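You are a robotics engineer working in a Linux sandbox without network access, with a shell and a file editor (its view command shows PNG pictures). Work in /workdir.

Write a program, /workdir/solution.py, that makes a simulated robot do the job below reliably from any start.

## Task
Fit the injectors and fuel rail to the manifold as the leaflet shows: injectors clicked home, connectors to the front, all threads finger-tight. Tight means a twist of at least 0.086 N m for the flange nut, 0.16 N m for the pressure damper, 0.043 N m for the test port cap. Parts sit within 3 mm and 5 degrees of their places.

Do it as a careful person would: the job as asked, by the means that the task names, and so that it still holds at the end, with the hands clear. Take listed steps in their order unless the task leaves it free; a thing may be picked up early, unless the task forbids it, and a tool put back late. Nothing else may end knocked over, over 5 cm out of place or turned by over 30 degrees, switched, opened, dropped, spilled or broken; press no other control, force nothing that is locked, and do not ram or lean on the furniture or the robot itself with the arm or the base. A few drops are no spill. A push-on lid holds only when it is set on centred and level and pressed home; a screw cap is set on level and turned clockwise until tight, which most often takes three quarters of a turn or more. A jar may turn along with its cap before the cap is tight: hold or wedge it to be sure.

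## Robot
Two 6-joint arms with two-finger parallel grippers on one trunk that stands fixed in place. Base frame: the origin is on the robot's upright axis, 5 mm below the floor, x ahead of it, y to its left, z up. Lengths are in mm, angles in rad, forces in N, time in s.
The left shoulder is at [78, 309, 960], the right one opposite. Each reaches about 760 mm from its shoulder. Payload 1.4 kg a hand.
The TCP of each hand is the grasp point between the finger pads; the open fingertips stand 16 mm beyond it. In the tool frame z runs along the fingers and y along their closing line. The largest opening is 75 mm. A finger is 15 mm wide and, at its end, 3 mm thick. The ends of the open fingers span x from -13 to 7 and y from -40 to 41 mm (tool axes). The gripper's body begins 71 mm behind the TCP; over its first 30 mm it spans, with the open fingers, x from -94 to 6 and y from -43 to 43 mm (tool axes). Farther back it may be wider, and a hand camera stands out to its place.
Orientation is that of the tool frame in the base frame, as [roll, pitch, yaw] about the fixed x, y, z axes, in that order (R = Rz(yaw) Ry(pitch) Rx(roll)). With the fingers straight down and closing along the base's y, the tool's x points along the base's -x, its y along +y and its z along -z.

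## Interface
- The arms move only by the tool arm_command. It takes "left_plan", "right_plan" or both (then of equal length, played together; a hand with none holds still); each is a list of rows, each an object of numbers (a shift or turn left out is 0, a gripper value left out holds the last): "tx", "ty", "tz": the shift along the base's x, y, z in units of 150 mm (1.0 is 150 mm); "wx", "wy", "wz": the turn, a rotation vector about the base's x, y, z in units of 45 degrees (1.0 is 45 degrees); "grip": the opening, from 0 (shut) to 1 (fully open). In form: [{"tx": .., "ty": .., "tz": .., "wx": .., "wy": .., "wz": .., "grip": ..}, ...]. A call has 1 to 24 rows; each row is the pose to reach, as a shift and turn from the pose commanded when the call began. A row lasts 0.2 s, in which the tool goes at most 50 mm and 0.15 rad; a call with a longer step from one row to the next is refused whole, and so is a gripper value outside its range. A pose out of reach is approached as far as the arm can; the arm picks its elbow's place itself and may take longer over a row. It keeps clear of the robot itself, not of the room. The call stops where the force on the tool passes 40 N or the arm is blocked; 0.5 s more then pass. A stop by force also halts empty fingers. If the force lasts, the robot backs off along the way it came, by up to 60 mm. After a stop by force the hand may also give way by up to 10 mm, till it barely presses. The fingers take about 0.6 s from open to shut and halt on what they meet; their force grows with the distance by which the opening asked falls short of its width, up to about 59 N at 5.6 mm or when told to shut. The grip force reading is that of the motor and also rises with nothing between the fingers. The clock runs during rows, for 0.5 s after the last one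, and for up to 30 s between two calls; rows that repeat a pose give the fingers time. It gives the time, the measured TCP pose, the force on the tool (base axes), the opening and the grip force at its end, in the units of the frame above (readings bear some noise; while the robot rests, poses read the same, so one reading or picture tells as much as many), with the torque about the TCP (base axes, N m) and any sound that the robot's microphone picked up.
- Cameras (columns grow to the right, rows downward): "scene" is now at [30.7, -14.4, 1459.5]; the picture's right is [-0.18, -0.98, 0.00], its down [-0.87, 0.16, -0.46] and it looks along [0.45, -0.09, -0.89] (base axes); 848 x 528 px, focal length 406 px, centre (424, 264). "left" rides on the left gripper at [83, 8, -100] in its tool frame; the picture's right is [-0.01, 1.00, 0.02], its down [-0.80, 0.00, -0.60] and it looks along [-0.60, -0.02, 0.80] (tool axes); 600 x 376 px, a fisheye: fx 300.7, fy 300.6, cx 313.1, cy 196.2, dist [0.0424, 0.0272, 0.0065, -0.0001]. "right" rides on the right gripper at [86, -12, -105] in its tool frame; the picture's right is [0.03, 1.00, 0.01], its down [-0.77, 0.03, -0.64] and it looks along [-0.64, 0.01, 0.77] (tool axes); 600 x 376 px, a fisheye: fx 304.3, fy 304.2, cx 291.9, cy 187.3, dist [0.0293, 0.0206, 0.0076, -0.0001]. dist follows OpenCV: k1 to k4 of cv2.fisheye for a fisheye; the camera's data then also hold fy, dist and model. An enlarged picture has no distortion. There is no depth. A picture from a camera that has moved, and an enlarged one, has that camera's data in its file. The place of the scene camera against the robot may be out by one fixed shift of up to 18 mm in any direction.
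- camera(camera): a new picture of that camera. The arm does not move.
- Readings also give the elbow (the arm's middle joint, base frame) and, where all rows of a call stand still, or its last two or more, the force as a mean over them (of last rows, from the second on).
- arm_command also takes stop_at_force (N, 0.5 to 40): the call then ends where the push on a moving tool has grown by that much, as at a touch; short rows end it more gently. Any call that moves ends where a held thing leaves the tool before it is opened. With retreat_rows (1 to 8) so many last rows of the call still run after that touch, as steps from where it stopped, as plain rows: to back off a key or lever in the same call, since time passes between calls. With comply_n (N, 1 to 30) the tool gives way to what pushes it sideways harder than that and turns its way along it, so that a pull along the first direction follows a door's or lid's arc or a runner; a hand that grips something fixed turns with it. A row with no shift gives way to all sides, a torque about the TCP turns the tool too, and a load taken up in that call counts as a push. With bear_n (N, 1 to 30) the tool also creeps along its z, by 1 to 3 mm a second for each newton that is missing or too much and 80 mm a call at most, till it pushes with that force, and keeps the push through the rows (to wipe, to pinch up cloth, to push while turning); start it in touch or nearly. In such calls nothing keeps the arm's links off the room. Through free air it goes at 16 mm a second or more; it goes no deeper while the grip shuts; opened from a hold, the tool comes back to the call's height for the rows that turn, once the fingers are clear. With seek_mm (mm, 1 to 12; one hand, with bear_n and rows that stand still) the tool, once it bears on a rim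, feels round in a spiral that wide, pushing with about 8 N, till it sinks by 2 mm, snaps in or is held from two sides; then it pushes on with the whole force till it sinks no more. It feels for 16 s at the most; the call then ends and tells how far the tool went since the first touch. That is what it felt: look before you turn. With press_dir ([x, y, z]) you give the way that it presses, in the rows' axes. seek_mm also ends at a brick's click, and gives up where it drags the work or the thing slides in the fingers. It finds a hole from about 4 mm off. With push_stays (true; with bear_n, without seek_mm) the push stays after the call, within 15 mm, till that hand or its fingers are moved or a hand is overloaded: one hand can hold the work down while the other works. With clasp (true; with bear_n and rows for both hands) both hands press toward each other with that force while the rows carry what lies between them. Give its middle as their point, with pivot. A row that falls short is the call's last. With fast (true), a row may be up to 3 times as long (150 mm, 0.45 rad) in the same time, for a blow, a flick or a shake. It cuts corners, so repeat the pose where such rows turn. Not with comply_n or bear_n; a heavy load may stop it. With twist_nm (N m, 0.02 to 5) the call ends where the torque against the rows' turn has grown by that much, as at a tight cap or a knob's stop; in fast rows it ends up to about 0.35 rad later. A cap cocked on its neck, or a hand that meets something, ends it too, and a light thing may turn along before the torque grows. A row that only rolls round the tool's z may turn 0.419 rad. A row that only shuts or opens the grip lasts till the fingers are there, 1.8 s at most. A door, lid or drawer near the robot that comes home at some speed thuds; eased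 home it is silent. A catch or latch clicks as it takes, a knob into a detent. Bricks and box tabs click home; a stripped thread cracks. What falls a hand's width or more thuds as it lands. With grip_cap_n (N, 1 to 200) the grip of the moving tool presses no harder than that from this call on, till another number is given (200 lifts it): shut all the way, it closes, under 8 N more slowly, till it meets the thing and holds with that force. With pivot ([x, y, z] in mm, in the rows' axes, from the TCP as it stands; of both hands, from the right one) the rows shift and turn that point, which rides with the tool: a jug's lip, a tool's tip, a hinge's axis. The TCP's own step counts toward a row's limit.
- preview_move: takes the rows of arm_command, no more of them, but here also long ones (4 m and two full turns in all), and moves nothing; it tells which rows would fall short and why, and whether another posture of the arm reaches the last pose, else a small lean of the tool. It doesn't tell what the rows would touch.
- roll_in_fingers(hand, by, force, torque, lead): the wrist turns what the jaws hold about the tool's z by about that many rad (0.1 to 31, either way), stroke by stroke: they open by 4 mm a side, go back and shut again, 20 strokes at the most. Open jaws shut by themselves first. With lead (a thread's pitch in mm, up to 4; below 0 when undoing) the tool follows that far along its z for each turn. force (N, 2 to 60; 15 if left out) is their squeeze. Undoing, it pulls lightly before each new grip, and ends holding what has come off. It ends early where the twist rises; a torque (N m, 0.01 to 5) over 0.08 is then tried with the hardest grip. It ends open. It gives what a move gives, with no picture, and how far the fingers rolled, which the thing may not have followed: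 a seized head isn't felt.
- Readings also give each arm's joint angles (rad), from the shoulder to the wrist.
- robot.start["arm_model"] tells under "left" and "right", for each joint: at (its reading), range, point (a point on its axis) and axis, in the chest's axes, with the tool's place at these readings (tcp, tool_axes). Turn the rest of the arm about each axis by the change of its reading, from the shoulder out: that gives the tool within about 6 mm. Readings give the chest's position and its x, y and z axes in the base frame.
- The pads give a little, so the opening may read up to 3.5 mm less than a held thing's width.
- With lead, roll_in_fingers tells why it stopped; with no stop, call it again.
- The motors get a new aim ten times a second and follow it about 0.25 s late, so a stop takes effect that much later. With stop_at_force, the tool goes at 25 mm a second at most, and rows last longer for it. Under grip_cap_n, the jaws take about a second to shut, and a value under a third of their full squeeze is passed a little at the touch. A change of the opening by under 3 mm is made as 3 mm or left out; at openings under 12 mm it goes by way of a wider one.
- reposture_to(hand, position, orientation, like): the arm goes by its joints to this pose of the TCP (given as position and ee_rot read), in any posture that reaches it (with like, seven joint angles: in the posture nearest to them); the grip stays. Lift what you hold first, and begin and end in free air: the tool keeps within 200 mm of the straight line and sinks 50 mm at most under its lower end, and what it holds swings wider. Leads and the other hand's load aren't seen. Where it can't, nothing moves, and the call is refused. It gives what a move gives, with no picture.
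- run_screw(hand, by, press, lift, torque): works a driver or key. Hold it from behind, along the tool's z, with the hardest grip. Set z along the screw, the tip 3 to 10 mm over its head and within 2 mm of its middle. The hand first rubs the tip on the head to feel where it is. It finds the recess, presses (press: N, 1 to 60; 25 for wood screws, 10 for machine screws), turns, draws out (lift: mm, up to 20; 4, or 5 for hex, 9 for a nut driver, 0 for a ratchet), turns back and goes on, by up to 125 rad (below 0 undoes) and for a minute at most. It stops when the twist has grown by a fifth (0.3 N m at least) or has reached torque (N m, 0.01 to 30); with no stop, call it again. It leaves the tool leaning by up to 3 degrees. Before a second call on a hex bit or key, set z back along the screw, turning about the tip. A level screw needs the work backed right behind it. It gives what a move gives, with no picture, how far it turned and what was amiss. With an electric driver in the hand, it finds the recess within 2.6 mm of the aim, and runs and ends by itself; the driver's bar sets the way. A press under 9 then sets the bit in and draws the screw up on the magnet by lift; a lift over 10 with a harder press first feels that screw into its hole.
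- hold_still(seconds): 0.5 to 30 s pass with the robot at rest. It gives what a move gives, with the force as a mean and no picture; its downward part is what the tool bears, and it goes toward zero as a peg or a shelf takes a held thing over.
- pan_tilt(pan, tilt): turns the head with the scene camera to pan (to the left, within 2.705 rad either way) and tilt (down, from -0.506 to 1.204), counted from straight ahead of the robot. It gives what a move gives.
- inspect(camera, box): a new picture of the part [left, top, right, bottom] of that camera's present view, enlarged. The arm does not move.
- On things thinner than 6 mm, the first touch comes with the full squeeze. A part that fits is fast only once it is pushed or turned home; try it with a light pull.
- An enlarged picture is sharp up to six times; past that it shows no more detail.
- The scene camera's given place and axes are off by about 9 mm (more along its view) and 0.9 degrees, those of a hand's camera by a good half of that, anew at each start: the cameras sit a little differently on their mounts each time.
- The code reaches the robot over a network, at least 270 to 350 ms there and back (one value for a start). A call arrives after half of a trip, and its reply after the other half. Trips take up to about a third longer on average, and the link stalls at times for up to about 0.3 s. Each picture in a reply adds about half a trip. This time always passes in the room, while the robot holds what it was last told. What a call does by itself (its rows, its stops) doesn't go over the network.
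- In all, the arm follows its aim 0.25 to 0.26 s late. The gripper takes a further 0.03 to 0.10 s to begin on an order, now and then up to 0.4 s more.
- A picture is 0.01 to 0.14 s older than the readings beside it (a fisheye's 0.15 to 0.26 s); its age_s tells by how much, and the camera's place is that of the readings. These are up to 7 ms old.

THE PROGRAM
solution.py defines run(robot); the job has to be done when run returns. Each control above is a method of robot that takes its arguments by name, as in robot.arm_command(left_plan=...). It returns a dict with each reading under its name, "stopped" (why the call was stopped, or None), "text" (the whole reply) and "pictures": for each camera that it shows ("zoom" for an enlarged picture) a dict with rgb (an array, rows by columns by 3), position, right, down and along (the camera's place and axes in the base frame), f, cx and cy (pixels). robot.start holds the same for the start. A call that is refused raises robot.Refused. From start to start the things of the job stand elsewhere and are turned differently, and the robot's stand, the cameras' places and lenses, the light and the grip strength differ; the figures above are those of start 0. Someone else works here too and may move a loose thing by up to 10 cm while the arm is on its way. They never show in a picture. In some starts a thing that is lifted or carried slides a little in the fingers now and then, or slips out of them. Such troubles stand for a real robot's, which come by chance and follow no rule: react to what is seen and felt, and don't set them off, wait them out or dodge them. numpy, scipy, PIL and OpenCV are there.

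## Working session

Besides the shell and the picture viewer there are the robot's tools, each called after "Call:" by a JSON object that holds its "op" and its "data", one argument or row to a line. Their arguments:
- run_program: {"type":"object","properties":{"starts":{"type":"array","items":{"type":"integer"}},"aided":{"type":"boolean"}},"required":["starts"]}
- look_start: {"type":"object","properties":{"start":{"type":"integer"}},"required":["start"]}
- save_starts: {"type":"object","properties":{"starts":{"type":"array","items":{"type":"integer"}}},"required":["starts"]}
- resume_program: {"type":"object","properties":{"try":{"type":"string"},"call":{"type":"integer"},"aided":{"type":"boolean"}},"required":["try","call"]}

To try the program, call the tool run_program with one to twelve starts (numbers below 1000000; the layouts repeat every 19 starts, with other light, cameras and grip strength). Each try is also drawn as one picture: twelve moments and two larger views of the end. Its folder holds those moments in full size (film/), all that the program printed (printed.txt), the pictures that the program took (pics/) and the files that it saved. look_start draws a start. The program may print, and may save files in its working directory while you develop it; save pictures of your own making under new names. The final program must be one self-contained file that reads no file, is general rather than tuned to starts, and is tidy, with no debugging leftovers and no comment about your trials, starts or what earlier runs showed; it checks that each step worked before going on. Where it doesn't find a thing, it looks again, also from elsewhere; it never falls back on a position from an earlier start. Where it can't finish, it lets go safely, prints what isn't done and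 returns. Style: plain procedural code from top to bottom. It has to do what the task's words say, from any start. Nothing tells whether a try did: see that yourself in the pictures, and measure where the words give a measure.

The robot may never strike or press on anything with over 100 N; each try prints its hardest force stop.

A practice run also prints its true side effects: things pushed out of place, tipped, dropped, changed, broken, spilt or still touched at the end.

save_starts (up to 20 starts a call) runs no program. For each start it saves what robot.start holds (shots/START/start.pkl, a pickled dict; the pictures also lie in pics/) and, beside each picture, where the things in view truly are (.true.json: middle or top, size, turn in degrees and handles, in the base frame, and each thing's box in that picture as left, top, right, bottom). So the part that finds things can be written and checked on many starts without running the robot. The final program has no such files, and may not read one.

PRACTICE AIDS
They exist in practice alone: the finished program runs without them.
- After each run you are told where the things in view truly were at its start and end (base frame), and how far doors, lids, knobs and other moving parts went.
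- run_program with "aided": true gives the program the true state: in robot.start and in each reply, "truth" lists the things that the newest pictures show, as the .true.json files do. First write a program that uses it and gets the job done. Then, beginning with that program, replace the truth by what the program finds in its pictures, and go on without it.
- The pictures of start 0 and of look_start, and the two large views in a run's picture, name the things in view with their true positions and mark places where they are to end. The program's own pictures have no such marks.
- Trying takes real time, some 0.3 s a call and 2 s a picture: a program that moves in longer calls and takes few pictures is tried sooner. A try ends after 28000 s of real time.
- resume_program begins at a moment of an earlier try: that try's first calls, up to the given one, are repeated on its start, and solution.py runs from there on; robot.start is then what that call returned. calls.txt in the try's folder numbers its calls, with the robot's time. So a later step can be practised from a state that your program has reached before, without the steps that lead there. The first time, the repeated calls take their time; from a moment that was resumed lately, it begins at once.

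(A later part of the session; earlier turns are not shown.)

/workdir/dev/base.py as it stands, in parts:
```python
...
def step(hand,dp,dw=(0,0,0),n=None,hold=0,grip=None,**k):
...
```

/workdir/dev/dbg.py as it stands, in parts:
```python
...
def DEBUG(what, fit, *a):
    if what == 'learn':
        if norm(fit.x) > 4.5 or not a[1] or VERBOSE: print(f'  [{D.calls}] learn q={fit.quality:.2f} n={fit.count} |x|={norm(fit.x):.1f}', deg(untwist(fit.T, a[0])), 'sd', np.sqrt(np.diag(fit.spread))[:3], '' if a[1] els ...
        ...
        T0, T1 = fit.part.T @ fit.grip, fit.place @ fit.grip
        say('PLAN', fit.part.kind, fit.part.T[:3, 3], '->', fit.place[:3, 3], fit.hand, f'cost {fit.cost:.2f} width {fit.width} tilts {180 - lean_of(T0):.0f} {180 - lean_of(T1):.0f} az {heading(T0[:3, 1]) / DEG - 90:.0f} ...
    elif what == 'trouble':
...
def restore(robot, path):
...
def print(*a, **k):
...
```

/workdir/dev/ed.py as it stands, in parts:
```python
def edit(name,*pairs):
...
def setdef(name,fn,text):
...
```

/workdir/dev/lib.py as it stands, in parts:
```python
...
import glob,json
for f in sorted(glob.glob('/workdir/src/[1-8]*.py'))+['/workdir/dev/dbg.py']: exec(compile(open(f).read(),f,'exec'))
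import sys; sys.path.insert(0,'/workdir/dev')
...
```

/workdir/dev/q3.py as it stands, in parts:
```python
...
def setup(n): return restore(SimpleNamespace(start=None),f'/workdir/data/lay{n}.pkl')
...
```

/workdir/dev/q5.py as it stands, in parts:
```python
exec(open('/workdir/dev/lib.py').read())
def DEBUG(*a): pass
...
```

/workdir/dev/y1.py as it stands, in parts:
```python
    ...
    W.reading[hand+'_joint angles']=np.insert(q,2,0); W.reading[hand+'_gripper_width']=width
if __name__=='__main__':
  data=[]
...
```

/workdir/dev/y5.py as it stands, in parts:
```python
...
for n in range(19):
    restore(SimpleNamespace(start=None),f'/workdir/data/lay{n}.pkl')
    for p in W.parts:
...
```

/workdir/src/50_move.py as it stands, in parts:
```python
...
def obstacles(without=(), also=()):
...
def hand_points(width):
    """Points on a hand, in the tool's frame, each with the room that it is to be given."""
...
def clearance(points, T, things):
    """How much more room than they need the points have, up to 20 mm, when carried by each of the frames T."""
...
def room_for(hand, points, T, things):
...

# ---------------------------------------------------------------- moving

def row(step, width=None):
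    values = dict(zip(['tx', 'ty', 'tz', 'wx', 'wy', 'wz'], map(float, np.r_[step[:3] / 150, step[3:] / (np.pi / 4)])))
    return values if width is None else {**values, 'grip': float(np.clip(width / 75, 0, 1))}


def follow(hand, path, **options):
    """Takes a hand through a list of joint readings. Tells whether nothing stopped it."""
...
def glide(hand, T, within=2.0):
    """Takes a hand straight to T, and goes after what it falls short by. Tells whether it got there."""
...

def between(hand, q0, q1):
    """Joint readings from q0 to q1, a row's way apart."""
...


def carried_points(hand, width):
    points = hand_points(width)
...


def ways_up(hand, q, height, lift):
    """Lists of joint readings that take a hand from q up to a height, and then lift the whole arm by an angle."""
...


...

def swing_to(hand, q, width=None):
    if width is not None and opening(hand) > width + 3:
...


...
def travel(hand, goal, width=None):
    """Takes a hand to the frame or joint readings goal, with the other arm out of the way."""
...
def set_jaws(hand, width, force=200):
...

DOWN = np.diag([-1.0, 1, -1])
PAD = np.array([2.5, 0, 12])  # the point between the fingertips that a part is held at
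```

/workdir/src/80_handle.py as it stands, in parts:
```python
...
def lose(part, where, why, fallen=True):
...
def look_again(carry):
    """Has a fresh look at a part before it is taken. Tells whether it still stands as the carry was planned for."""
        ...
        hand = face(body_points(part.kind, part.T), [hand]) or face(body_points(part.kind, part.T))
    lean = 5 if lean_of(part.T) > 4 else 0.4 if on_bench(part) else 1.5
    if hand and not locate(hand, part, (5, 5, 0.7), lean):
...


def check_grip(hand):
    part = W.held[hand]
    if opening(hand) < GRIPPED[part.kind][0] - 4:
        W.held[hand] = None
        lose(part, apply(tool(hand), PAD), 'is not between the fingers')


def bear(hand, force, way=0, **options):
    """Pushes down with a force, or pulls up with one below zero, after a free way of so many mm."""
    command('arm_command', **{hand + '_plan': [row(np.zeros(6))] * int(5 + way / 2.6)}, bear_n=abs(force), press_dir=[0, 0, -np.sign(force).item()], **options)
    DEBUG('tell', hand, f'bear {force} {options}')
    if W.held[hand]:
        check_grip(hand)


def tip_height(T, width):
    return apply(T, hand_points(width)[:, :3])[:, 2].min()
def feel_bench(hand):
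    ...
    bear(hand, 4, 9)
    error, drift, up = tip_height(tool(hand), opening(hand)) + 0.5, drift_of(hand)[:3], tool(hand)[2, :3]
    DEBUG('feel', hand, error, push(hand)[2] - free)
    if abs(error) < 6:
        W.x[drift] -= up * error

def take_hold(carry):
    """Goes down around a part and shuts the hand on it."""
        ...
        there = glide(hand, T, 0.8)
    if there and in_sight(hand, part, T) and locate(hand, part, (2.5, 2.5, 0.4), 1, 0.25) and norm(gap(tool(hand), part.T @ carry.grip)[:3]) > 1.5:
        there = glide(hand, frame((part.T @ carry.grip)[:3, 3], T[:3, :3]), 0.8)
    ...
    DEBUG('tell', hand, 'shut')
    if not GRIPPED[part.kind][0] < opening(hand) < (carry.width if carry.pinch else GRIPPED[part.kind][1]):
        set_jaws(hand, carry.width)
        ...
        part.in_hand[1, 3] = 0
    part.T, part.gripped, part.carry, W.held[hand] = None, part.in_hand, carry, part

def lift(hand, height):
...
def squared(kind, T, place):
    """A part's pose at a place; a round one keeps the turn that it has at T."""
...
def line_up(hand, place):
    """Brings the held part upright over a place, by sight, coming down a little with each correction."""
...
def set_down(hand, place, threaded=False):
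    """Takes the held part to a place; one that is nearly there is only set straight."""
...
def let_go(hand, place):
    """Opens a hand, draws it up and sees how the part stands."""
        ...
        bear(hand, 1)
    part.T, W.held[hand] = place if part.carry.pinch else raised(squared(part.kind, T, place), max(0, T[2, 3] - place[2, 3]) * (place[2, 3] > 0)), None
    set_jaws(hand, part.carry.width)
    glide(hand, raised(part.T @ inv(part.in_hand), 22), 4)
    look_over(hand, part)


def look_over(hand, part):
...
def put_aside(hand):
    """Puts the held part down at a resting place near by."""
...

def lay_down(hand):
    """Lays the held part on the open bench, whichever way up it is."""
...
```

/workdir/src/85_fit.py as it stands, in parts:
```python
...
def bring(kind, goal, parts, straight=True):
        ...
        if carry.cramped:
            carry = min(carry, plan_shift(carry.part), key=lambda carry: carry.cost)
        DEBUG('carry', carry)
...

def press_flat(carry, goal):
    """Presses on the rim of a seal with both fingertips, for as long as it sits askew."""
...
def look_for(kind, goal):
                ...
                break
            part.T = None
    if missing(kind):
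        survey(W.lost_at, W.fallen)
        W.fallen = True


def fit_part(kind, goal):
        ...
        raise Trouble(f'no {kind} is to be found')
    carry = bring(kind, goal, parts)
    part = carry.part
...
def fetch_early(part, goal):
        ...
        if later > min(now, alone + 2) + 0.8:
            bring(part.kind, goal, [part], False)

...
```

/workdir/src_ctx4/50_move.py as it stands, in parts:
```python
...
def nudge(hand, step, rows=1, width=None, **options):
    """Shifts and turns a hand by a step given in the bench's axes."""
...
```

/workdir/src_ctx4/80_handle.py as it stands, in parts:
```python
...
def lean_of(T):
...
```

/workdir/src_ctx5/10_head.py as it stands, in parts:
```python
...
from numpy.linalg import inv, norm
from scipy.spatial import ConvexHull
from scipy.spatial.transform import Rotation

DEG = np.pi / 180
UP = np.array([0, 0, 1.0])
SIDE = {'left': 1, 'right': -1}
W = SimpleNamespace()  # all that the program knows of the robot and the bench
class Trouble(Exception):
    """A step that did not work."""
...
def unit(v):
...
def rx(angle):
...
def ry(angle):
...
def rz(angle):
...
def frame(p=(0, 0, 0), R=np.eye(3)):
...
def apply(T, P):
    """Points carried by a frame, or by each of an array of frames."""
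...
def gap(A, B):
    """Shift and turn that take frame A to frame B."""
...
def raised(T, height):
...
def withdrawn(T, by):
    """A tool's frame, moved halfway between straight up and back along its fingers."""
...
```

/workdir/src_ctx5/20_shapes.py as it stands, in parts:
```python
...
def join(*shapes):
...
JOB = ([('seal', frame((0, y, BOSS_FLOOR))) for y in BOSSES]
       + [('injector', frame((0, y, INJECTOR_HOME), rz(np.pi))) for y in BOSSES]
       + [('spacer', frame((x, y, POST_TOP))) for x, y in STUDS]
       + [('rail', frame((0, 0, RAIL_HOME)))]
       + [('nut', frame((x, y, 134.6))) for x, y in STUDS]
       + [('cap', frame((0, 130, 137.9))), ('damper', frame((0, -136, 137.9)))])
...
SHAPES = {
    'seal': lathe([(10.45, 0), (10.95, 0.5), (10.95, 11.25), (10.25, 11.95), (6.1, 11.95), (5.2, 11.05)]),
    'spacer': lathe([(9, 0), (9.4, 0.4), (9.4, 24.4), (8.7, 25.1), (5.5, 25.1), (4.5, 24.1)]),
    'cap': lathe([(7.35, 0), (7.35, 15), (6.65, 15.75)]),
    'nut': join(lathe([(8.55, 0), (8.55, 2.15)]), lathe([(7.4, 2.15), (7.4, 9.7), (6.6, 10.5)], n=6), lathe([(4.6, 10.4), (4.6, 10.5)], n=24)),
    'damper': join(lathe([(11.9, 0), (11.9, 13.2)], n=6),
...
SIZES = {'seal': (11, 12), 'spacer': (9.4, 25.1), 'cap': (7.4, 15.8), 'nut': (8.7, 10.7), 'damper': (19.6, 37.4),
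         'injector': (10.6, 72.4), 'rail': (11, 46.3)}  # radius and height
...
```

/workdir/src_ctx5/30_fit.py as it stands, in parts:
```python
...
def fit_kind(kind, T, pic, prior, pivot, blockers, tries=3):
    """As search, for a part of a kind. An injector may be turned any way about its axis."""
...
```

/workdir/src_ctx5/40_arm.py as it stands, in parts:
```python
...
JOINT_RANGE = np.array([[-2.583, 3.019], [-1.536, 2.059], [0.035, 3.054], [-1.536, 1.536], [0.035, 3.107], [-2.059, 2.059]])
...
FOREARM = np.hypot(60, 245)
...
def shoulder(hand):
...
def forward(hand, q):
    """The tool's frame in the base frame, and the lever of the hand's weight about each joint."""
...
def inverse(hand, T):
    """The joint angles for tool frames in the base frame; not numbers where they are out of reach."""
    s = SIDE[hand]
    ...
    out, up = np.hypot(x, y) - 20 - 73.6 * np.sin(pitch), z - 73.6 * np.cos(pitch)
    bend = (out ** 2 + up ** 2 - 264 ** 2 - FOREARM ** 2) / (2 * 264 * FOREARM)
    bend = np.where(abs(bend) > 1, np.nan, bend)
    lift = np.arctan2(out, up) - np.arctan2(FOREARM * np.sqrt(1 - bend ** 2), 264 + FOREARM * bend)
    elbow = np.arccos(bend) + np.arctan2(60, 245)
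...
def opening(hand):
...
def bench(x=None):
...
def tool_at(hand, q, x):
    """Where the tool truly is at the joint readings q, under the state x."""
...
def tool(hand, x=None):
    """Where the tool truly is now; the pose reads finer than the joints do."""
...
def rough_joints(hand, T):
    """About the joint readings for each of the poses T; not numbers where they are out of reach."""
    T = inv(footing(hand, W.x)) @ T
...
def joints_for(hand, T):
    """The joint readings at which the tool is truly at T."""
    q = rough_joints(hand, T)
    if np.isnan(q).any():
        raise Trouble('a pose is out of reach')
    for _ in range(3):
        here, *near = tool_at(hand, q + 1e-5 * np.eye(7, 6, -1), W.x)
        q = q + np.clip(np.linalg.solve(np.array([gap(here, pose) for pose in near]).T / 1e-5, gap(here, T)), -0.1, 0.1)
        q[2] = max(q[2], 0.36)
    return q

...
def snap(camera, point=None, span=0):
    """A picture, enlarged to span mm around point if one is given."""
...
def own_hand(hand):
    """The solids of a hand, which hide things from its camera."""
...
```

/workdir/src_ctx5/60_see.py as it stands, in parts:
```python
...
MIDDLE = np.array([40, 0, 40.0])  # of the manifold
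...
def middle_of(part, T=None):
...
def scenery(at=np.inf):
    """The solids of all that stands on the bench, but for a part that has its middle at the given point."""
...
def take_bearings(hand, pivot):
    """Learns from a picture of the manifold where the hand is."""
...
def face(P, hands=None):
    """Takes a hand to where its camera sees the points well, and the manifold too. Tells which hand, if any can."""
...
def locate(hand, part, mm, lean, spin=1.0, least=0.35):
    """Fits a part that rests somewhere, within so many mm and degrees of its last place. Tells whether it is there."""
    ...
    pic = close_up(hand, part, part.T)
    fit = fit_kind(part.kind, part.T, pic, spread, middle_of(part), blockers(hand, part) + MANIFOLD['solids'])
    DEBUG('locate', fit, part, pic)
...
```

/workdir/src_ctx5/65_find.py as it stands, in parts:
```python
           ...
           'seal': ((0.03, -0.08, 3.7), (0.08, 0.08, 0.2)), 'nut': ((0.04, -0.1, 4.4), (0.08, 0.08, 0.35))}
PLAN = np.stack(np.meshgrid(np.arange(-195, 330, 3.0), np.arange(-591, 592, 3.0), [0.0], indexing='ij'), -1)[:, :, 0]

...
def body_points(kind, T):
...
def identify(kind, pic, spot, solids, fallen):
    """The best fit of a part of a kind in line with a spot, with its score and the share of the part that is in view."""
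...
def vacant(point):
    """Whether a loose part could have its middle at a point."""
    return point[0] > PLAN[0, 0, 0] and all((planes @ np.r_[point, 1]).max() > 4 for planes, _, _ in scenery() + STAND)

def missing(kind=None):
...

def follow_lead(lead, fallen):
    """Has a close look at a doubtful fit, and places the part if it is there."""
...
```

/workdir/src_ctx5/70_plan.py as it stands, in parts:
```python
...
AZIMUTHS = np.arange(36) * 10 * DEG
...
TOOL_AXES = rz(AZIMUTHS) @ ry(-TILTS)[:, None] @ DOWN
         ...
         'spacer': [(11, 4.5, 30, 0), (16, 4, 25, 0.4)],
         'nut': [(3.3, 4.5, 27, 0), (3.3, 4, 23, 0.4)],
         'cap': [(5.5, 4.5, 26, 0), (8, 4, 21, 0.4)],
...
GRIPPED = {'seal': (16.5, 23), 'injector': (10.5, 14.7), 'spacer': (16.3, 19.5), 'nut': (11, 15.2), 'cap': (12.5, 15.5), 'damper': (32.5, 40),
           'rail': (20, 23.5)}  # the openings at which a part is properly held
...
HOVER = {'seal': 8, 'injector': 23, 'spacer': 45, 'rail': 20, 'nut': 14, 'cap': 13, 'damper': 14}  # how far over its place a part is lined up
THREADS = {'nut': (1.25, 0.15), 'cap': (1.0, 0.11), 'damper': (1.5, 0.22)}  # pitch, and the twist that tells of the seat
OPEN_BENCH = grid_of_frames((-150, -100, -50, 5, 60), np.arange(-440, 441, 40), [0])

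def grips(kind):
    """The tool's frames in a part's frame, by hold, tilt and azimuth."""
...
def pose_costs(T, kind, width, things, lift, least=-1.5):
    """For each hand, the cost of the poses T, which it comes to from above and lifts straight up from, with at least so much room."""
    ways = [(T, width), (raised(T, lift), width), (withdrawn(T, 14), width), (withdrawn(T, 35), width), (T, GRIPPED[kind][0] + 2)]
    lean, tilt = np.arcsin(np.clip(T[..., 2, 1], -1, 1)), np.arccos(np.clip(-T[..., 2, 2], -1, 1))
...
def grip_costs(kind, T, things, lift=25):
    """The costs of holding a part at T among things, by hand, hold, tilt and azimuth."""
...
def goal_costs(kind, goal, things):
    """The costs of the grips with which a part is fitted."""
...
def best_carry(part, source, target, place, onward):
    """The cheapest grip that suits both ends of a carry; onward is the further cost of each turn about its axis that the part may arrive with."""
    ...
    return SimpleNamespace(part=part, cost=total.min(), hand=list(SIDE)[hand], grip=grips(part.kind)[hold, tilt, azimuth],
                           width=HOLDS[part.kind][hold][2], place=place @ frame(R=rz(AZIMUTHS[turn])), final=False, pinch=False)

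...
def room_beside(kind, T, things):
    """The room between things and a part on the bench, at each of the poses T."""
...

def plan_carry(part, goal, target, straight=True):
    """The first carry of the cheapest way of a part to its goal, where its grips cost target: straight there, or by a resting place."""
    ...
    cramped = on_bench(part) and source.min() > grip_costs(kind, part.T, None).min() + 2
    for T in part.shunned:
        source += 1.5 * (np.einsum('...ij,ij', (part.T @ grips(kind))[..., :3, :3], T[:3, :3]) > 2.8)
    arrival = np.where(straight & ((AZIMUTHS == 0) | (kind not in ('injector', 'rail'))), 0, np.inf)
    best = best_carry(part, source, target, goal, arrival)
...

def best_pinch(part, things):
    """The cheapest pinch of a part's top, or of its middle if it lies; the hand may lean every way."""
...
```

```bash
cd /workdir && cat dev/ed.py && cat > /tmp/e.py <<'EOF'
exec(open('/workdir/dev/ed.py').read())
edit('src/65_find.py', "return point[0] > PLAN[0, 0, 0] and", "return point[0] > BENCH_EDGE and",
 "PLAN = np.stack(np.meshgrid(np.arange(-195, 330, 3.0)", "BENCH_EDGE = -201\nPLAN = np.stack(np.meshgrid(np.arange(BENCH_EDGE + 6, 330, 3.0)")
edit('src/10_head.py', "from scipy.spatial import ConvexHull\n", "from scipy.sparse import csr_matrix\nfrom scipy.sparse.csgraph import dijkstra\nfrom scipy.spatial import ConvexHull, KDTree\n")
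edit('src/40_arm.py', "in the base frame; not numbers where they are out of reach.", "in the base frame; toward those that are too far off, the arm is stretched out.",
"""    bend = (out ** 2 + up ** 2 - 264 ** 2 - FOREARM ** 2) / (2 * 264 * FOREARM)
    bend = np.where(abs(bend) > 1, np.nan, bend)
""", """    bend = np.clip((out ** 2 + up ** 2 - 264 ** 2 - FOREARM ** 2) / (2 * 264 * FOREARM), -1, 0.99)
""", "for each of the poses T; not numbers where they are out of reach.", "for each of the poses T.",
"""    if np.isnan(q).any():
        raise Trouble('a pose is out of reach')
""", "",
"""        q = q + np.clip(np.linalg.solve(np.array([gap(here, pose) for pose in near]).T / 1e-5, gap(here, T)), -0.1, 0.1)
        q[2] = max(q[2], 0.36)
""", """        step = np.linalg.solve(np.array([gap(here, pose) for pose in near]).T / 1e-5, gap(here, T))
        q = q + step / max(1, 10 * abs(step).max(), -step[2] / max(q[2] - 0.35, 1e-6))
""")
s=open('/workdir/src/50_move.py').read()
a=s.index('def between('); b=s.index('def carried_points(')
s=s[:a]+s[b:]
a=s.index('def ways_up('); b=s.index('def swing_to(')
s=s[:a]+'''def rows_apart(A, B):
    """How many rows it takes from each of the frames A to those in B."""
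    turn = np.arccos(np.clip(((A * B)[:, :3, :3].sum((1, 2)) - 1) / 2, -1, 1))
    return np.maximum(norm((A - B)[:, :3, 3], axis=1) / 42, turn / 0.135) + 1e-6


def ways_between(hand, q0, q1):
    """Joint readings that swing a tool round its shoulder from q0 to q1, by stage and by how much it is lifted."""
    share = (1 - np.cos(np.linspace(0, np.pi, 8 + int(14 * norm((q1 - q0) * (2, 2, 1, 1, 1, 1)))))) / 2
    T = forward(hand, q0 + share[:, None] * (q1 - q0))[0]
    x, y, z = (T[[0, -1], :3, 3] - shoulder(hand)).T
    out, swing, up = (a + share * (b - a) for a, b in (np.hypot(x, y), np.arctan2(y, x), z))
    T[:, :3, 3] = shoulder(hand) + np.c_[out * np.cos(swing), out * np.sin(swing), up]
    return np.clip(inverse(hand, raised(T[:, None], LIFTS[:, None])), JOINT_RANGE[:, 0] + 0.03, JOINT_RANGE[:, 1] - 0.03)


def route(hand, q0, q1, points):
    """Joint readings, a row apart, that take the points on a hand from q0 to q1: slowly near things, and low with a part in the hand."""
    things, Q, carrying = obstacles(), ways_between(hand, q0, q1), W.held[hand] is not None
    a, b = KDTree(np.indices(Q.shape[:2]).reshape(2, -1).T).query_pairs(1.5, output_type='ndarray').T
    Q = Q.reshape(-1, 6)
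    first, last = ends = list(LIFTS).index(0) + np.array([0, len(Q) - len(LIFTS)])
    Q[ends] = q0, q1
    T = tool_at(hand, Q, W.x)
    room = room_for(hand, points, T, things)
    cost = 1 + ((20 - room) / 4) ** 2 + 100 * np.maximum(0, -room) + carrying * np.maximum(0, T[:, 2, 3]) / 15
    graph = csr_matrix((rows_apart(T[a], T[b]) * (cost[a] + cost[b]), (a, b)), shape=(len(Q), len(Q)))
    for _ in range(30):
        before, path = dijkstra(graph, False, first, True)[1], [last]
        while path[0] != first:
            path.insert(0, before[path[0]])
        q = np.concatenate([np.linspace(Q[i], Q[j], 4, endpoint=False) for i, j in zip(path, path[1:])] + [[q1]])
        poses = tool_at(hand, q, W.x)
        spare = room_for(hand, points, poses, things)
        needed = np.minimum(5, np.min(room[ends] - 1.5 + norm(poses[:, None, :3, 3] - T[ends, :3, 3], axis=2) / 20, axis=1))
        if np.all(spare >= needed):
            rows = np.r_[0, np.cumsum(rows_apart(poses[:-1], poses[1:]) / np.clip(spare[1:] / 18, 0.35, 0.6 if carrying else 1))]
            return np.transpose([np.interp(np.linspace(0, rows[-1], int(rows[-1]) + 2)[1:], rows, joint) for joint in q.T])
        for k in np.unique(np.flatnonzero(spare < needed) // 4):
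            graph[min(path[k:k + 2]), max(path[k:k + 2])] += 1e4
    raise Trouble('no free way for the arm')


'''+s[b:]
s=s.replace('''# ---------------------------------------------------------------- moving

''','''# ---------------------------------------------------------------- moving

DOWN = np.diag([-1.0, 1, -1])
PAD = np.array([2.5, 0, 12])  # the point between the fingertips that a part is held at
LIFTS = np.r_[-120:-10:20, -8, 0, 8, 20:110:20, 130:290:30]


''')
s=s[:s.rindex('DOWN = np.diag')]
open('/workdir/src/50_move.py','w').write(s)
EOF
python /tmp/e.py; tail -5 src/50_move.py; cat > dev/q6.py <<'EOF'
exec(open('/workdir/dev/q3.py').read().split("if __name__")[0])
import matplotlib
for n in map(int,sys.argv[1:]):
    setup(n); W.random=np.random.default_rng(0)
    for kind,goal in JOB:
        parts=[p for p in W.parts if p.kind==kind and not p.home]
        c=min([plan_carry(p,goal,goal_costs(kind,goal,obstacles(parts))) for p in parts],key=lambda o:o.cost); part=c.part; hand=c.hand
        if c.cost<np.inf:
            qp=inverse(hand, frame((130, 550 * SIDE[hand], 1030), rz(1.3 * SIDE[hand]) @ DOWN)); out=[]
            def go(q0,q1,w):
                t0=time.process_time()
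                try: path=route(hand,q0,q1,carried_points(hand,w))
                except Trouble: out.append('FAIL'); return
                T=tool_at(hand,np.r_[[q0],path],W.x); r=room_for(hand,carried_points(hand,w),T,obstacles())
                out.append(f'{len(path)} rows {time.process_time()-t0:.2f}s room {r.min():.0f} step {rows_apart(T[:-1],T[1:]).max():.2f}'+(' z '+' '.join(f'{z:.0f}' for z in T[::3,2,3]) if W.held[hand] else ''))
            go(qp,joints_for(hand,withdrawn(part.T@c.grip,35)),c.width)
            q0=joints_for(hand,raised(part.T@c.grip,25)); part.T=None; part.in_hand=inv(c.grip); W.held[hand]=part
            go(q0,joints_for(hand,raised(c.place@c.grip,HOVER[kind]+10)),GRIPPED[kind][0]+2); W.held[hand]=None
            print(n,kind,*out,sep=' | ')
        part.T=goal; part.home=True
EOF
sed -i '/import matplotlib/d' dev/q6.py; python dev/q6.py 5
```

```text
def edit(name,*pairs):
    p='/workdir/'+name; s=open(p).read()
    for a,b in zip(pairs[::2],pairs[1::2]):
        assert s.count(a)==1,(name,s.count(a),a[:70])
        s=s.replace(a,b)
    open(p,'w').write(s)
def setdef(name,fn,text):
    import re
    p='/workdir/'+name; s=open(p).read()
    m=re.search(r'^def '+fn+r'\(.*?\n\n\n',s,re.S|re.M); assert m,fn
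    open(p,'w').write(s[:m.start()]+(text.strip('\n')+'\n\n\n' if text else '')+s[m.end():])

def set_jaws(hand, width, force=200):
    return command('arm_command', **{hand + '_plan': [row(np.zeros(6), width)]}, grip_cap_n=force)


5 | seal | 23 rows 0.42s room 15 step 0.99 | 9 rows 0.16s room 12 step 0.57 z 46 78 81 86
5 | seal | 18 rows 0.12s room 20 step 0.99 | 25 rows 0.26s room 14 step 0.58 z 46 45 51 74 128 135 160 173 106
5 | seal | 15 rows 0.18s room 20 step 0.98 | 21 rows 0.17s room 12 step 0.58 z 46 52 102 143 161 176 148 86
5 | seal | 22 rows 0.36s room 5 step 0.98 | 19 rows 0.26s room 4 step 0.58 z 46 64 79 86 64 87 93
5 | injector | 13 rows 0.18s room 19 step 0.94 | 15 rows 0.17s room 7 step 0.58 z 102 125 110 119 144 145
5 | injector | 23 rows 0.24s room 19 step 0.97 | 18 rows 0.28s room 7 step 0.58 z 102 115 123 188 212 153 146
5 | injector | 23 rows 0.21s room 19 step 0.96 | 20 rows 0.30s room 7 step 0.58 z 103 109 155 163 189 158 146
5 | injector | 12 rows 0.27s room 19 step 0.97 | 43 rows 0.45s room 7 step 0.59 z 103 114 109 145 204 199 213 205 208 182 154 204 213 164 153
5 | spacer | 26 rows 0.46s room 17 step 0.99 | 16 rows 0.22s room 16 step 0.59 z 53 108 135 162 157 186
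5 | spacer | 17 rows 0.15s room 20 step 0.99 | 14 rows 0.17s room 15 step 0.57 z 53 61 91 122 168
5 | rail | 22 rows 0.41s room 19 step 0.99 | 8 rows 0.13s room -0 step 0.54 z 65 111 157
5 | nut | 12 rows 0.11s room 20 step 0.96 | 12 rows 0.19s room 15 step 0.60 z 45 63 98 140 179
5 | nut | 13 rows 0.18s room 20 step 0.97 | 24 rows 0.24s room 15 step 0.58 z 45 81 117 159 170 187 182 182 179
5 | cap | 20 rows 0.14s room 20 step 0.96 | 11 rows 0.14s room 10 step 0.59 z 46 46 46 45
5 | damper | 20 rows 0.16s room 16 step 0.99 | 11 rows 0.17s room 13 step 0.59 z 59 77 118 176
```

```bash
cd /workdir && cat > /tmp/e.py <<'EOF'
exec(open('/workdir/dev/ed.py').read())
edit('src/70_plan.py', "(T, GRIPPED[kind][0] + 2)]", "(T, min(width, GRIPPED[kind][0] + 2))]",
"[(3.3, 4.5, 27, 0), (3.3, 4, 23, 0.4)]", "[(3.6, 4.5, 27, 0), (3.6, 4, 23, 0.4)]",
"OPEN_BENCH = ", """# Where along its axis a part can be pinched, and its radius there.
WAISTS = {'seal': [(3, 11), (9, 11)], 'injector': [(27, 10.6), (60, 7)], 'spacer': [(3, 9.4), (12.5, 9.4), (22, 9.4)], 'nut': [(1.5, 8.6), (8, 7.4)],
          'cap': [(3, 7.4), (13, 7.4)], 'damper': [(5, 11.9), (22, 19.6), (32, 19)], 'rail': []}
OPEN_BENCH = """,
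"final=False, pinch=False)", "final=False, pinch=False, nudged=None)")
setdef('src/70_plan.py', 'best_pinch', '''
def best_pinch(part, things, waist, tilts):
    """The cheapest pinch of a part at a waist, with the hand's tilt in a range; the hand may lean sideways too."""
    axis, point, width = part.T[:3, 2], apply(part.T, UP * waist[0]), 2 * waist[1] + 7
    low, high = np.array([(-np.pi, -0.49, tilts[0], 2, 3), (np.pi, 0.49, tilts[1], 6, 9)])  # azimuth, lean, tilt, and the bite from edge and tip
    X = W.random.uniform(low, high, (6000, 5))
    for scatter in (0.04, 0.02, 0.01, 0):
        T = frame(point, rz(X[:, 0]) @ rx(X[:, 1]) @ ry(-X[:, 2]) @ DOWN) @ frame(np.c_[X[:, 3] - 7, 0 * X[:, 3], X[:, 4] - 16])
        across = np.flatnonzero(abs(T[:, :3, 1] @ axis) < (1 if axis[2] > 0.9 else 0.12))[:2000]
        X, T = X[across], T[across]
        tips = apply(inv(part.T) @ T, hand_points(width)[:120, :3])
        own = np.min([(tips @ planes[:, :3].T + planes[:, 3]).max(-1).min(-1) for planes, _, _ in SHAPES[part.kind]['solids']], axis=0)
        cost = pose_costs(T, part.kind, width, things, 25, -8) + 5 / X[:, 3] + 10 / X[:, 4] + np.maximum(0, 2 - own) + shunning(part, T)
        kept = X[np.argsort(cost.min(0))[:15]]
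        X = np.r_[kept, np.clip(np.repeat(kept, 30, 0) + W.random.normal(size=(450, 5)) * scatter * (3, 2, 2, 30, 40), low, high)]
    hand, k = np.unravel_index(cost.argmin(), cost.shape)
    return SimpleNamespace(part=part, cost=cost.min(), hand=list(SIDE)[hand], grip=inv(part.T) @ T[k], width=width, final=False, pinch=True, nudged=None)
''')
setdef('src/70_plan.py', 'plan_shift', '''
def choose_landing(carry, things):
    """Gives a pinch the place in the open where it ends, with the part rolled toward upright if that can be done."""
    part, lean = carry.part, lean_of(carry.part.T)
    leans = W.random.choice([lean] if lean < 20 or part.kind == 'injector' else [lean, 0, 12, 24, 90, 105], 1500)
    hinge = unit(np.cross(UP, np.cross((part.T @ carry.grip)[:3, 1], UP)))
    rolls = leans * DEG * W.random.choice((-1, 1), len(leans)) - np.arctan2(np.cross(UP, part.T[:3, 2]) @ hinge, part.T[2, 2])
    R = rz(W.random.choice(AZIMUTHS, len(leans))) @ Rotation.from_rotvec(np.outer(rolls * (leans != lean), hinge)).as_matrix() @ part.T[:3, :3]
    poses = grounded(part.kind, W.random.choice(OPEN_BENCH, len(leans)) @ frame(-R[:, :, 2] * SIZES[part.kind][1] / 2, R))
    cost = pose_costs(poses @ carry.grip, part.kind, carry.width, things, 25, -4)[list(SIDE).index(carry.hand)] + leans / 8 - min(lean, 90) / 8
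    cost += np.where(room_beside(part.kind, poses, things) > 18, 0, np.inf) + (leans > 20) * np.maximum(0, -poses[:, 0, 3] / 50)
    if part.kind == 'injector':
        best = np.argsort(cost)[:30]
        poses, cost = poses[best], cost[best] + [min(8, grip_costs(part.kind, T, things).min()) for T in poses[best]]
    carry.place, carry.cost = poses[cost.argmin()], carry.cost + cost.min()
    return carry


def plan_shifts(part):
    """The carries that take a part by a pinch from a cramped place, or from a pose that no proper grip suits."""
    things, waists, upward = obstacles([part]), WAISTS[part.kind], part.T[2, 2]
    return [choose_landing(best_pinch(part, things, waist, tilts), things)
            for waist in (waists[-1:] if upward > 0.9 else waists[:1] if upward < -0.9 else waists)
            for tilts in ([(-0.8, 1.1)] if upward > 0.9 or part.kind == 'injector' else [(-0.8, -0.5), (-0.5, 0.85), (0.85, 1.1)])]


def plan_nudges(part):
    """The carries of an injector whose nozzle, reaching deeper than the fingers do, is to push a part out of a corner."""
    things, middle, ways = obstacles([part]), middle_of(part) * (1, 1, 0), rz(AZIMUTHS)[:, :, 0]
    starts, ends = frame(middle + UP * 10 - ways * (SIZES[part.kind][0] + 8)), frame(40 * ways) @ part.T
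    room = np.minimum(clearance(np.array([(0, 0, 3, 5), (0, 0, 30, 13.0)]), starts, things), room_beside(part.kind, ends, things))
    pushers = [other for other in W.parts if other.kind == 'injector' and other is not part and other.T is not None and not other.home]
    if room.max() < 0 or not pushers:
        return
    k = min(np.flatnonzero(room >= 0), key=lambda k: min(12, grip_costs(part.kind, ends[k], things).min()) - norm(ends[k, :3, 3] - MIDDLE) / 50)
    stages = starts[k], frame(43 * ways[k]) @ starts[k]
    target, turns = (np.maximum(*(costs('injector', T, things) for T in stages)) for costs in (grip_costs, free_turns))
    for pusher in pushers:
        carry = best_carry(pusher, grip_costs('injector', pusher.T, obstacles([pusher])), target, starts[k], turns + 10)
        carry.nudged, carry.push = part, 43 * ways[k]
        yield carry


def plan_next(parts, goal, straight):
    """The next carry that takes one of some parts toward a goal, or, unless it is to go there straight, into the open."""
    def cheapest(carries):
        return min(carries, key=lambda carry: carry.cost)

    there = [part for part in parts if norm(part.T[:2, 3] - goal[:2, 3]) < 25]
    target = goal_costs(parts[0].kind, goal, obstacles(parts))
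    carry = first = cheapest(plan_carry(part, goal, target, straight) for part in there or parts)
    if first.cramped or carry.cost > 12:
        carry = cheapest([carry, *plan_shifts(first.part)])
    if first.cramped and carry.cost > 15:
        carry = cheapest([carry, *plan_nudges(first.part)])
    DEBUG('carry', carry)
    if carry.cost == np.inf:
        raise Trouble(f'there is no grip for the {carry.part.kind}')
    return carry
''')
edit('src/70_plan.py', """    for T in part.shunned:
        source += 1.5 * (np.einsum('...ij,ij', (part.T @ grips(kind))[..., :3, :3], T[:3, :3]) > 2.8)
""", """    source += shunning(part, part.T @ grips(kind))
""", "def plan_carry(", '''def shunning(part, T):
    """The further cost of the poses T for being like those in which a part has been tried in vain."""
    return sum(2 * (np.einsum('...ij,ij', T[..., :3, :3], tried[:3, :3]) > 2.8) for tried in part.shunned)


def plan_carry(''')
setdef('src/60_see.py', 'on_bench', '''
def grounded(kind, T):
    """The poses T of a part, each taken up or down till the part rests on the bench."""
    return raised(T, -apply(T, SHAPES[kind]['edges'][:, 0])[..., 2].min(-1, keepdims=True))


def on_bench(part):
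    return part.T[2, 3] < grounded(part.kind, part.T)[2, 3] + 3
''')
edit('src/60_see.py', """    fit = fit_kind(part.kind, part.T, pic, spread,""", """    fit = fit_kind(part.kind, grounded(part.kind, part.T) if on_bench(part) else part.T, pic, spread,""")
setdef('src/65_find.py', 'follow_lead', '''
def look_closely(part, T, fallen):
    """Has a close look at where a missing part may be, and places it if it is there."""
    hand, middle = face(body_points(part.kind, T)), body_points(part.kind, T).mean(0)
    if hand:
        fit = identify(part.kind, snap(hand, middle, 70 + SIZES[part.kind][1]), middle, own_hand(hand) + scenery(), fallen)
        if fit.score > 0.36 and fit.share > 0.4:
            part.T = fit.T
''')
edit('src/65_find.py', "follow_lead(lead, fallen)", "look_closely(missing(lead.kind)[0], lead.T, fallen)")
edit('src/80_handle.py', "if opening(hand) < GRIPPED[part.kind][0] - 4:", "if opening(hand) < part.width - 4:",
"tip_height(tool(hand), opening(hand)) + 0.5,", "tip_height(tool(hand), opening(hand)) + 1.5,",
"W.x[drift] -= up * error", "W.x[drift] -= 0.7 * up * error",
"locate(hand, part, (2.5, 2.5, 0.4), 1, 0.25)", "locate(hand, part, (2.5, 2.5, 0.25), 1, 0.25)",
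"""    if not GRIPPED[part.kind][0] < opening(hand) < (carry.width if carry.pinch else GRIPPED[part.kind][1]):""",
"""    least, most = (carry.width - 14, carry.width) if carry.pinch else GRIPPED[part.kind]
    if not least < opening(hand) < most:""",
"part.T, part.gripped, part.carry, W.held[hand] = None, part.in_hand, carry, part", "part.T, part.gripped, part.width, part.carry, W.held[hand] = None, part.in_hand, opening(hand), carry, part",
"""    part.T, W.held[hand] = place if part.carry.pinch else raised(squared(part.kind, T, place), max(0, T[2, 3] - place[2, 3]) * (place[2, 3] > 0)), None
    set_jaws(hand, part.carry.width)
    glide(hand, raised(part.T @ inv(part.in_hand), 22), 4)
    look_over(hand, part)
""", """    W.held[hand] = None
    set_jaws(hand, part.carry.width)
    if part.carry.pinch:
        glide(hand, raised(tool(hand), 25), 4)
        find_again(part, place)
    else:
        part.T = raised(squared(part.kind, T, place), max(0, T[2, 3] - place[2, 3]) * (place[2, 3] > 0))
        glide(hand, raised(part.T @ inv(part.in_hand), 22), 4)
        look_over(hand, part)


def find_again(part, T):
    """Looks for a part that has been left at about T, any way up."""
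    part.T = None
    look_closely(part, T, True)
    if part.T is None:
        lose(part, middle_of(part, T), 'is not where it was left')
""", "def lay_down(", '''def nudge(carry):
    """Pushes a part out of its corner with the held injector, and puts the injector back."""
    hand, start = carry.hand, carry.place @ inv(carry.part.in_hand)
    lift(hand, 25)
    travel(hand, raised(start, 33))
    line_up(hand, carry.place)
    if not glide(hand, start, 1):
        lift(hand, 25)
        raise Trouble(f'the injector does not get down beside the {carry.nudged.kind}')
    follow(hand, [joints_for(hand, frame(share * carry.push) @ start) for share in np.linspace(0, 1, 16)[1:]])
    DEBUG('tell', hand, 'nudged')
    carry.nudged.T = frame(carry.push) @ carry.nudged.T
    put_aside(hand)
    find_again(carry.nudged, carry.nudged.T)


def lay_down(''')
setdef('src/85_fit.py', 'bring', '''
def bring(parts, goal, straight=True):
    """Takes the handiest of some parts to a goal, or only out into the open, and gives the carry that did it."""
    for _ in range(8):
        carry = plan_next(parts, goal, straight)
        parts = [carry.nudged or carry.part]
        if not look_again(carry):
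            continue
        take_hold(carry)
        if carry.nudged:
            nudge(carry)
            continue
        set_down(carry.hand, carry.place, carry.final and carry.part.kind in THREADS)
        carry.part.shunned = []
        if not carry.final:
            let_go(carry.hand, carry.place)
        if carry.final or not straight:
            return carry
    raise Trouble(f'the {parts[0].kind} did not get to its place')
''')
setdef('src/85_fit.py', 'press_flat', '''
def press_flat(hand, part, goal):
    """Presses with the shut fingertips on the high side of a seal, for as long as it sits askew."""
    for force in (8, 12, 16, 16):
        if norm(part.T[:2, 3] - goal[:2, 3]) > 3 or (lean_of(part.T) < 3 and part.T[2, 3] < goal[2, 3] + 1.8):
            return
        point = apply(part.T, UP * 12) - 8 * unit(part.T[:3, 2] * (1, 1, 0))
        corner = (1 - 5 * np.clip(5 * TOOL_AXES[..., 2, :1], -1, 1)) * TOOL_AXES[..., 0] + 16 * TOOL_AXES[..., 2]
        poses = frame(point - corner, TOOL_AXES).reshape(-1, 4, 4)
        cost = sum(pose_costs(raised(poses, height), 'seal', width, obstacles([part]), 20)[list(SIDE).index(hand)] for height, width in ((-3, 0), (16, 33)))
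        T = poses[np.argmin(cost + rows_apart(poses, tool(hand)) / 5)]
        travel(hand, raised(T, 16))
        set_jaws(hand, 0, 10)
        take_bearings(hand, point)
        if glide(hand, raised(T, 6), 0.8):
            bear(hand, force, 8)
        glide(hand, raised(T, 18), 4)
        set_jaws(hand, 33)
        look_over(hand, part)
''')
edit('src/85_fit.py', "bring(kind, goal, parts)", "bring(parts, goal)", "press_flat(carry, goal)", "press_flat(carry.hand, part, goal)", "bring(part.kind, goal, [part], False)", "bring([part], goal, False)")
edit('dev/dbg.py', "'final' if fit.final else", "'NUDGE' if fit.nudged else 'final' if fit.final else")
EOF
python /tmp/e.py; cat > dev/q3.py <<'EOF'
exec(open('/workdir/dev/lib.py').read())
def DEBUG(*a): pass
def setup(n): return restore(SimpleNamespace(start=None),f'/workdir/data/lay{n}.pkl')
def go(kind,goal,parts,straight=True):
    out=[kind[:3]]
    for k in range(5):
        try: c=plan_next(parts,goal,straight)
        except Trouble: part=parts[0]; out.append(f'FAIL{part.T[:2,3]}'); part.T=goal if straight else frame((-160,300,0)); break
        part=c.nudged or c.part; parts=[part]
        out.append(f"[{c.cost:.1f}]{c.hand[0]}{c.width:.0f}/{180-lean_of(c.part.T@c.grip):.0f}/{180-lean_of(c.place@c.grip):.0f}" + ('' if c.final else f"{'N' if c.nudged else '#' if c.pinch else '@'}{c.place[0,3]:.0f},{c.place[1,3]:.0f}")+(f'L{lean_of(c.place):.0f}' if c.pinch else ''))
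        if c.nudged: part.T=frame(c.push*0.93)@part.T; out.append(str(part.T[:2,3].round())); continue
        part.T=c.place if lean_of(c.place)>30 or not c.pinch else frame(c.place[:3,3]*(1,1,0))
        if c.final or not straight: break
    part.home=straight; print(' '.join(out),end=' | ',flush=True)
if __name__=='__main__':
  for n in map(int,sys.argv[1:]):
    setup(n); W.random=np.random.default_rng(0); print(n,end=': '); t0=time.time()
    print('src',[(p.kind[:3],round(c,1)) for p in W.parts for c in [float(grip_costs(p.kind,p.T,obstacles([p])).min())] if c>2.5])
    for k,(kind,goal) in enumerate(JOB):
        if k==4:
            for part in W.parts:
                if part.kind in ('seal','injector','rail'): continue
                assembly=[SimpleNamespace(kind=a,T=T) for a,T in JOB[:[a for a,_ in JOB].index(part.kind)]]
                alone,now,later=(grip_costs(part.kind,part.T,t).min() for t in (None,obstacles([part]),obstacles([part],assembly)))
                if later>min(now,alone+2)+0.8: print('early',end=' '); go(part.kind,dict(JOB)[part.kind],[part],False)
        go(kind,goal,[p for p in W.parts if p.kind==kind and not p.home])
    print(round(time.time()-t0),'s')
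EOF
cat > dev/q3s.py <<'EOF'
import sys,re
for l in sys.stdin:
    if 'src' in l or '|' not in l: print(l.strip())
    else: print('    ',[s.strip() for s in l.split('|') if 'FAIL' in s or 'early' in s or '#' in s or any(float(c)>4 for c in re.findall(r'\[([\d.]+|inf)\]',s))], l.count('@'), l.split('|')[-1].strip())
EOF
(python dev/q3.py 0 14 > /tmp/q_a.txt 2>&1 &) ; python dev/q3.py 10 12 > /tmp/q_b.txt 2>&1; sleep 20; cat /tmp/q_a.txt /tmp/q_b.txt | python dev/q3s.py
```

```text
0: src [('spa', inf)]
Traceback (most recent call last):
File "/workdir/dev/q3.py", line 26, in <module>
go(kind,goal,[p for p in W.parts if p.kind==kind and not p.home])
~~^^^^^^^^^^^^^^^^^^^^^^^^^^^^^^^^^^^^^^^^^^^^^^^^^^^^^^^^^^^^^^^
File "/workdir/dev/q3.py", line 7, in go
try: c=plan_next(parts,goal,straight)
^^^^^^^^^
NameError: name 'plan_next' is not defined
10: src [('spa', inf)]
Traceback (most recent call last):
File "/workdir/dev/q3.py", line 26, in <module>
go(kind,goal,[p for p in W.parts if p.kind==kind and not p.home])
~~^^^^^^^^^^^^^^^^^^^^^^^^^^^^^^^^^^^^^^^^^^^^^^^^^^^^^^^^^^^^^^^
File "/workdir/dev/q3.py", line 7, in go
try: c=plan_next(parts,goal,straight)
^^^^^^^^^
NameError: name 'plan_next' is not defined  File "/tmp/e.py", line 128
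    """, """    W.held[hand] = None
         ^^^^^^^^^^^^^^^^^^^^^^^^^^
SyntaxError: invalid syntax. Perhaps you forgot a comma?
```

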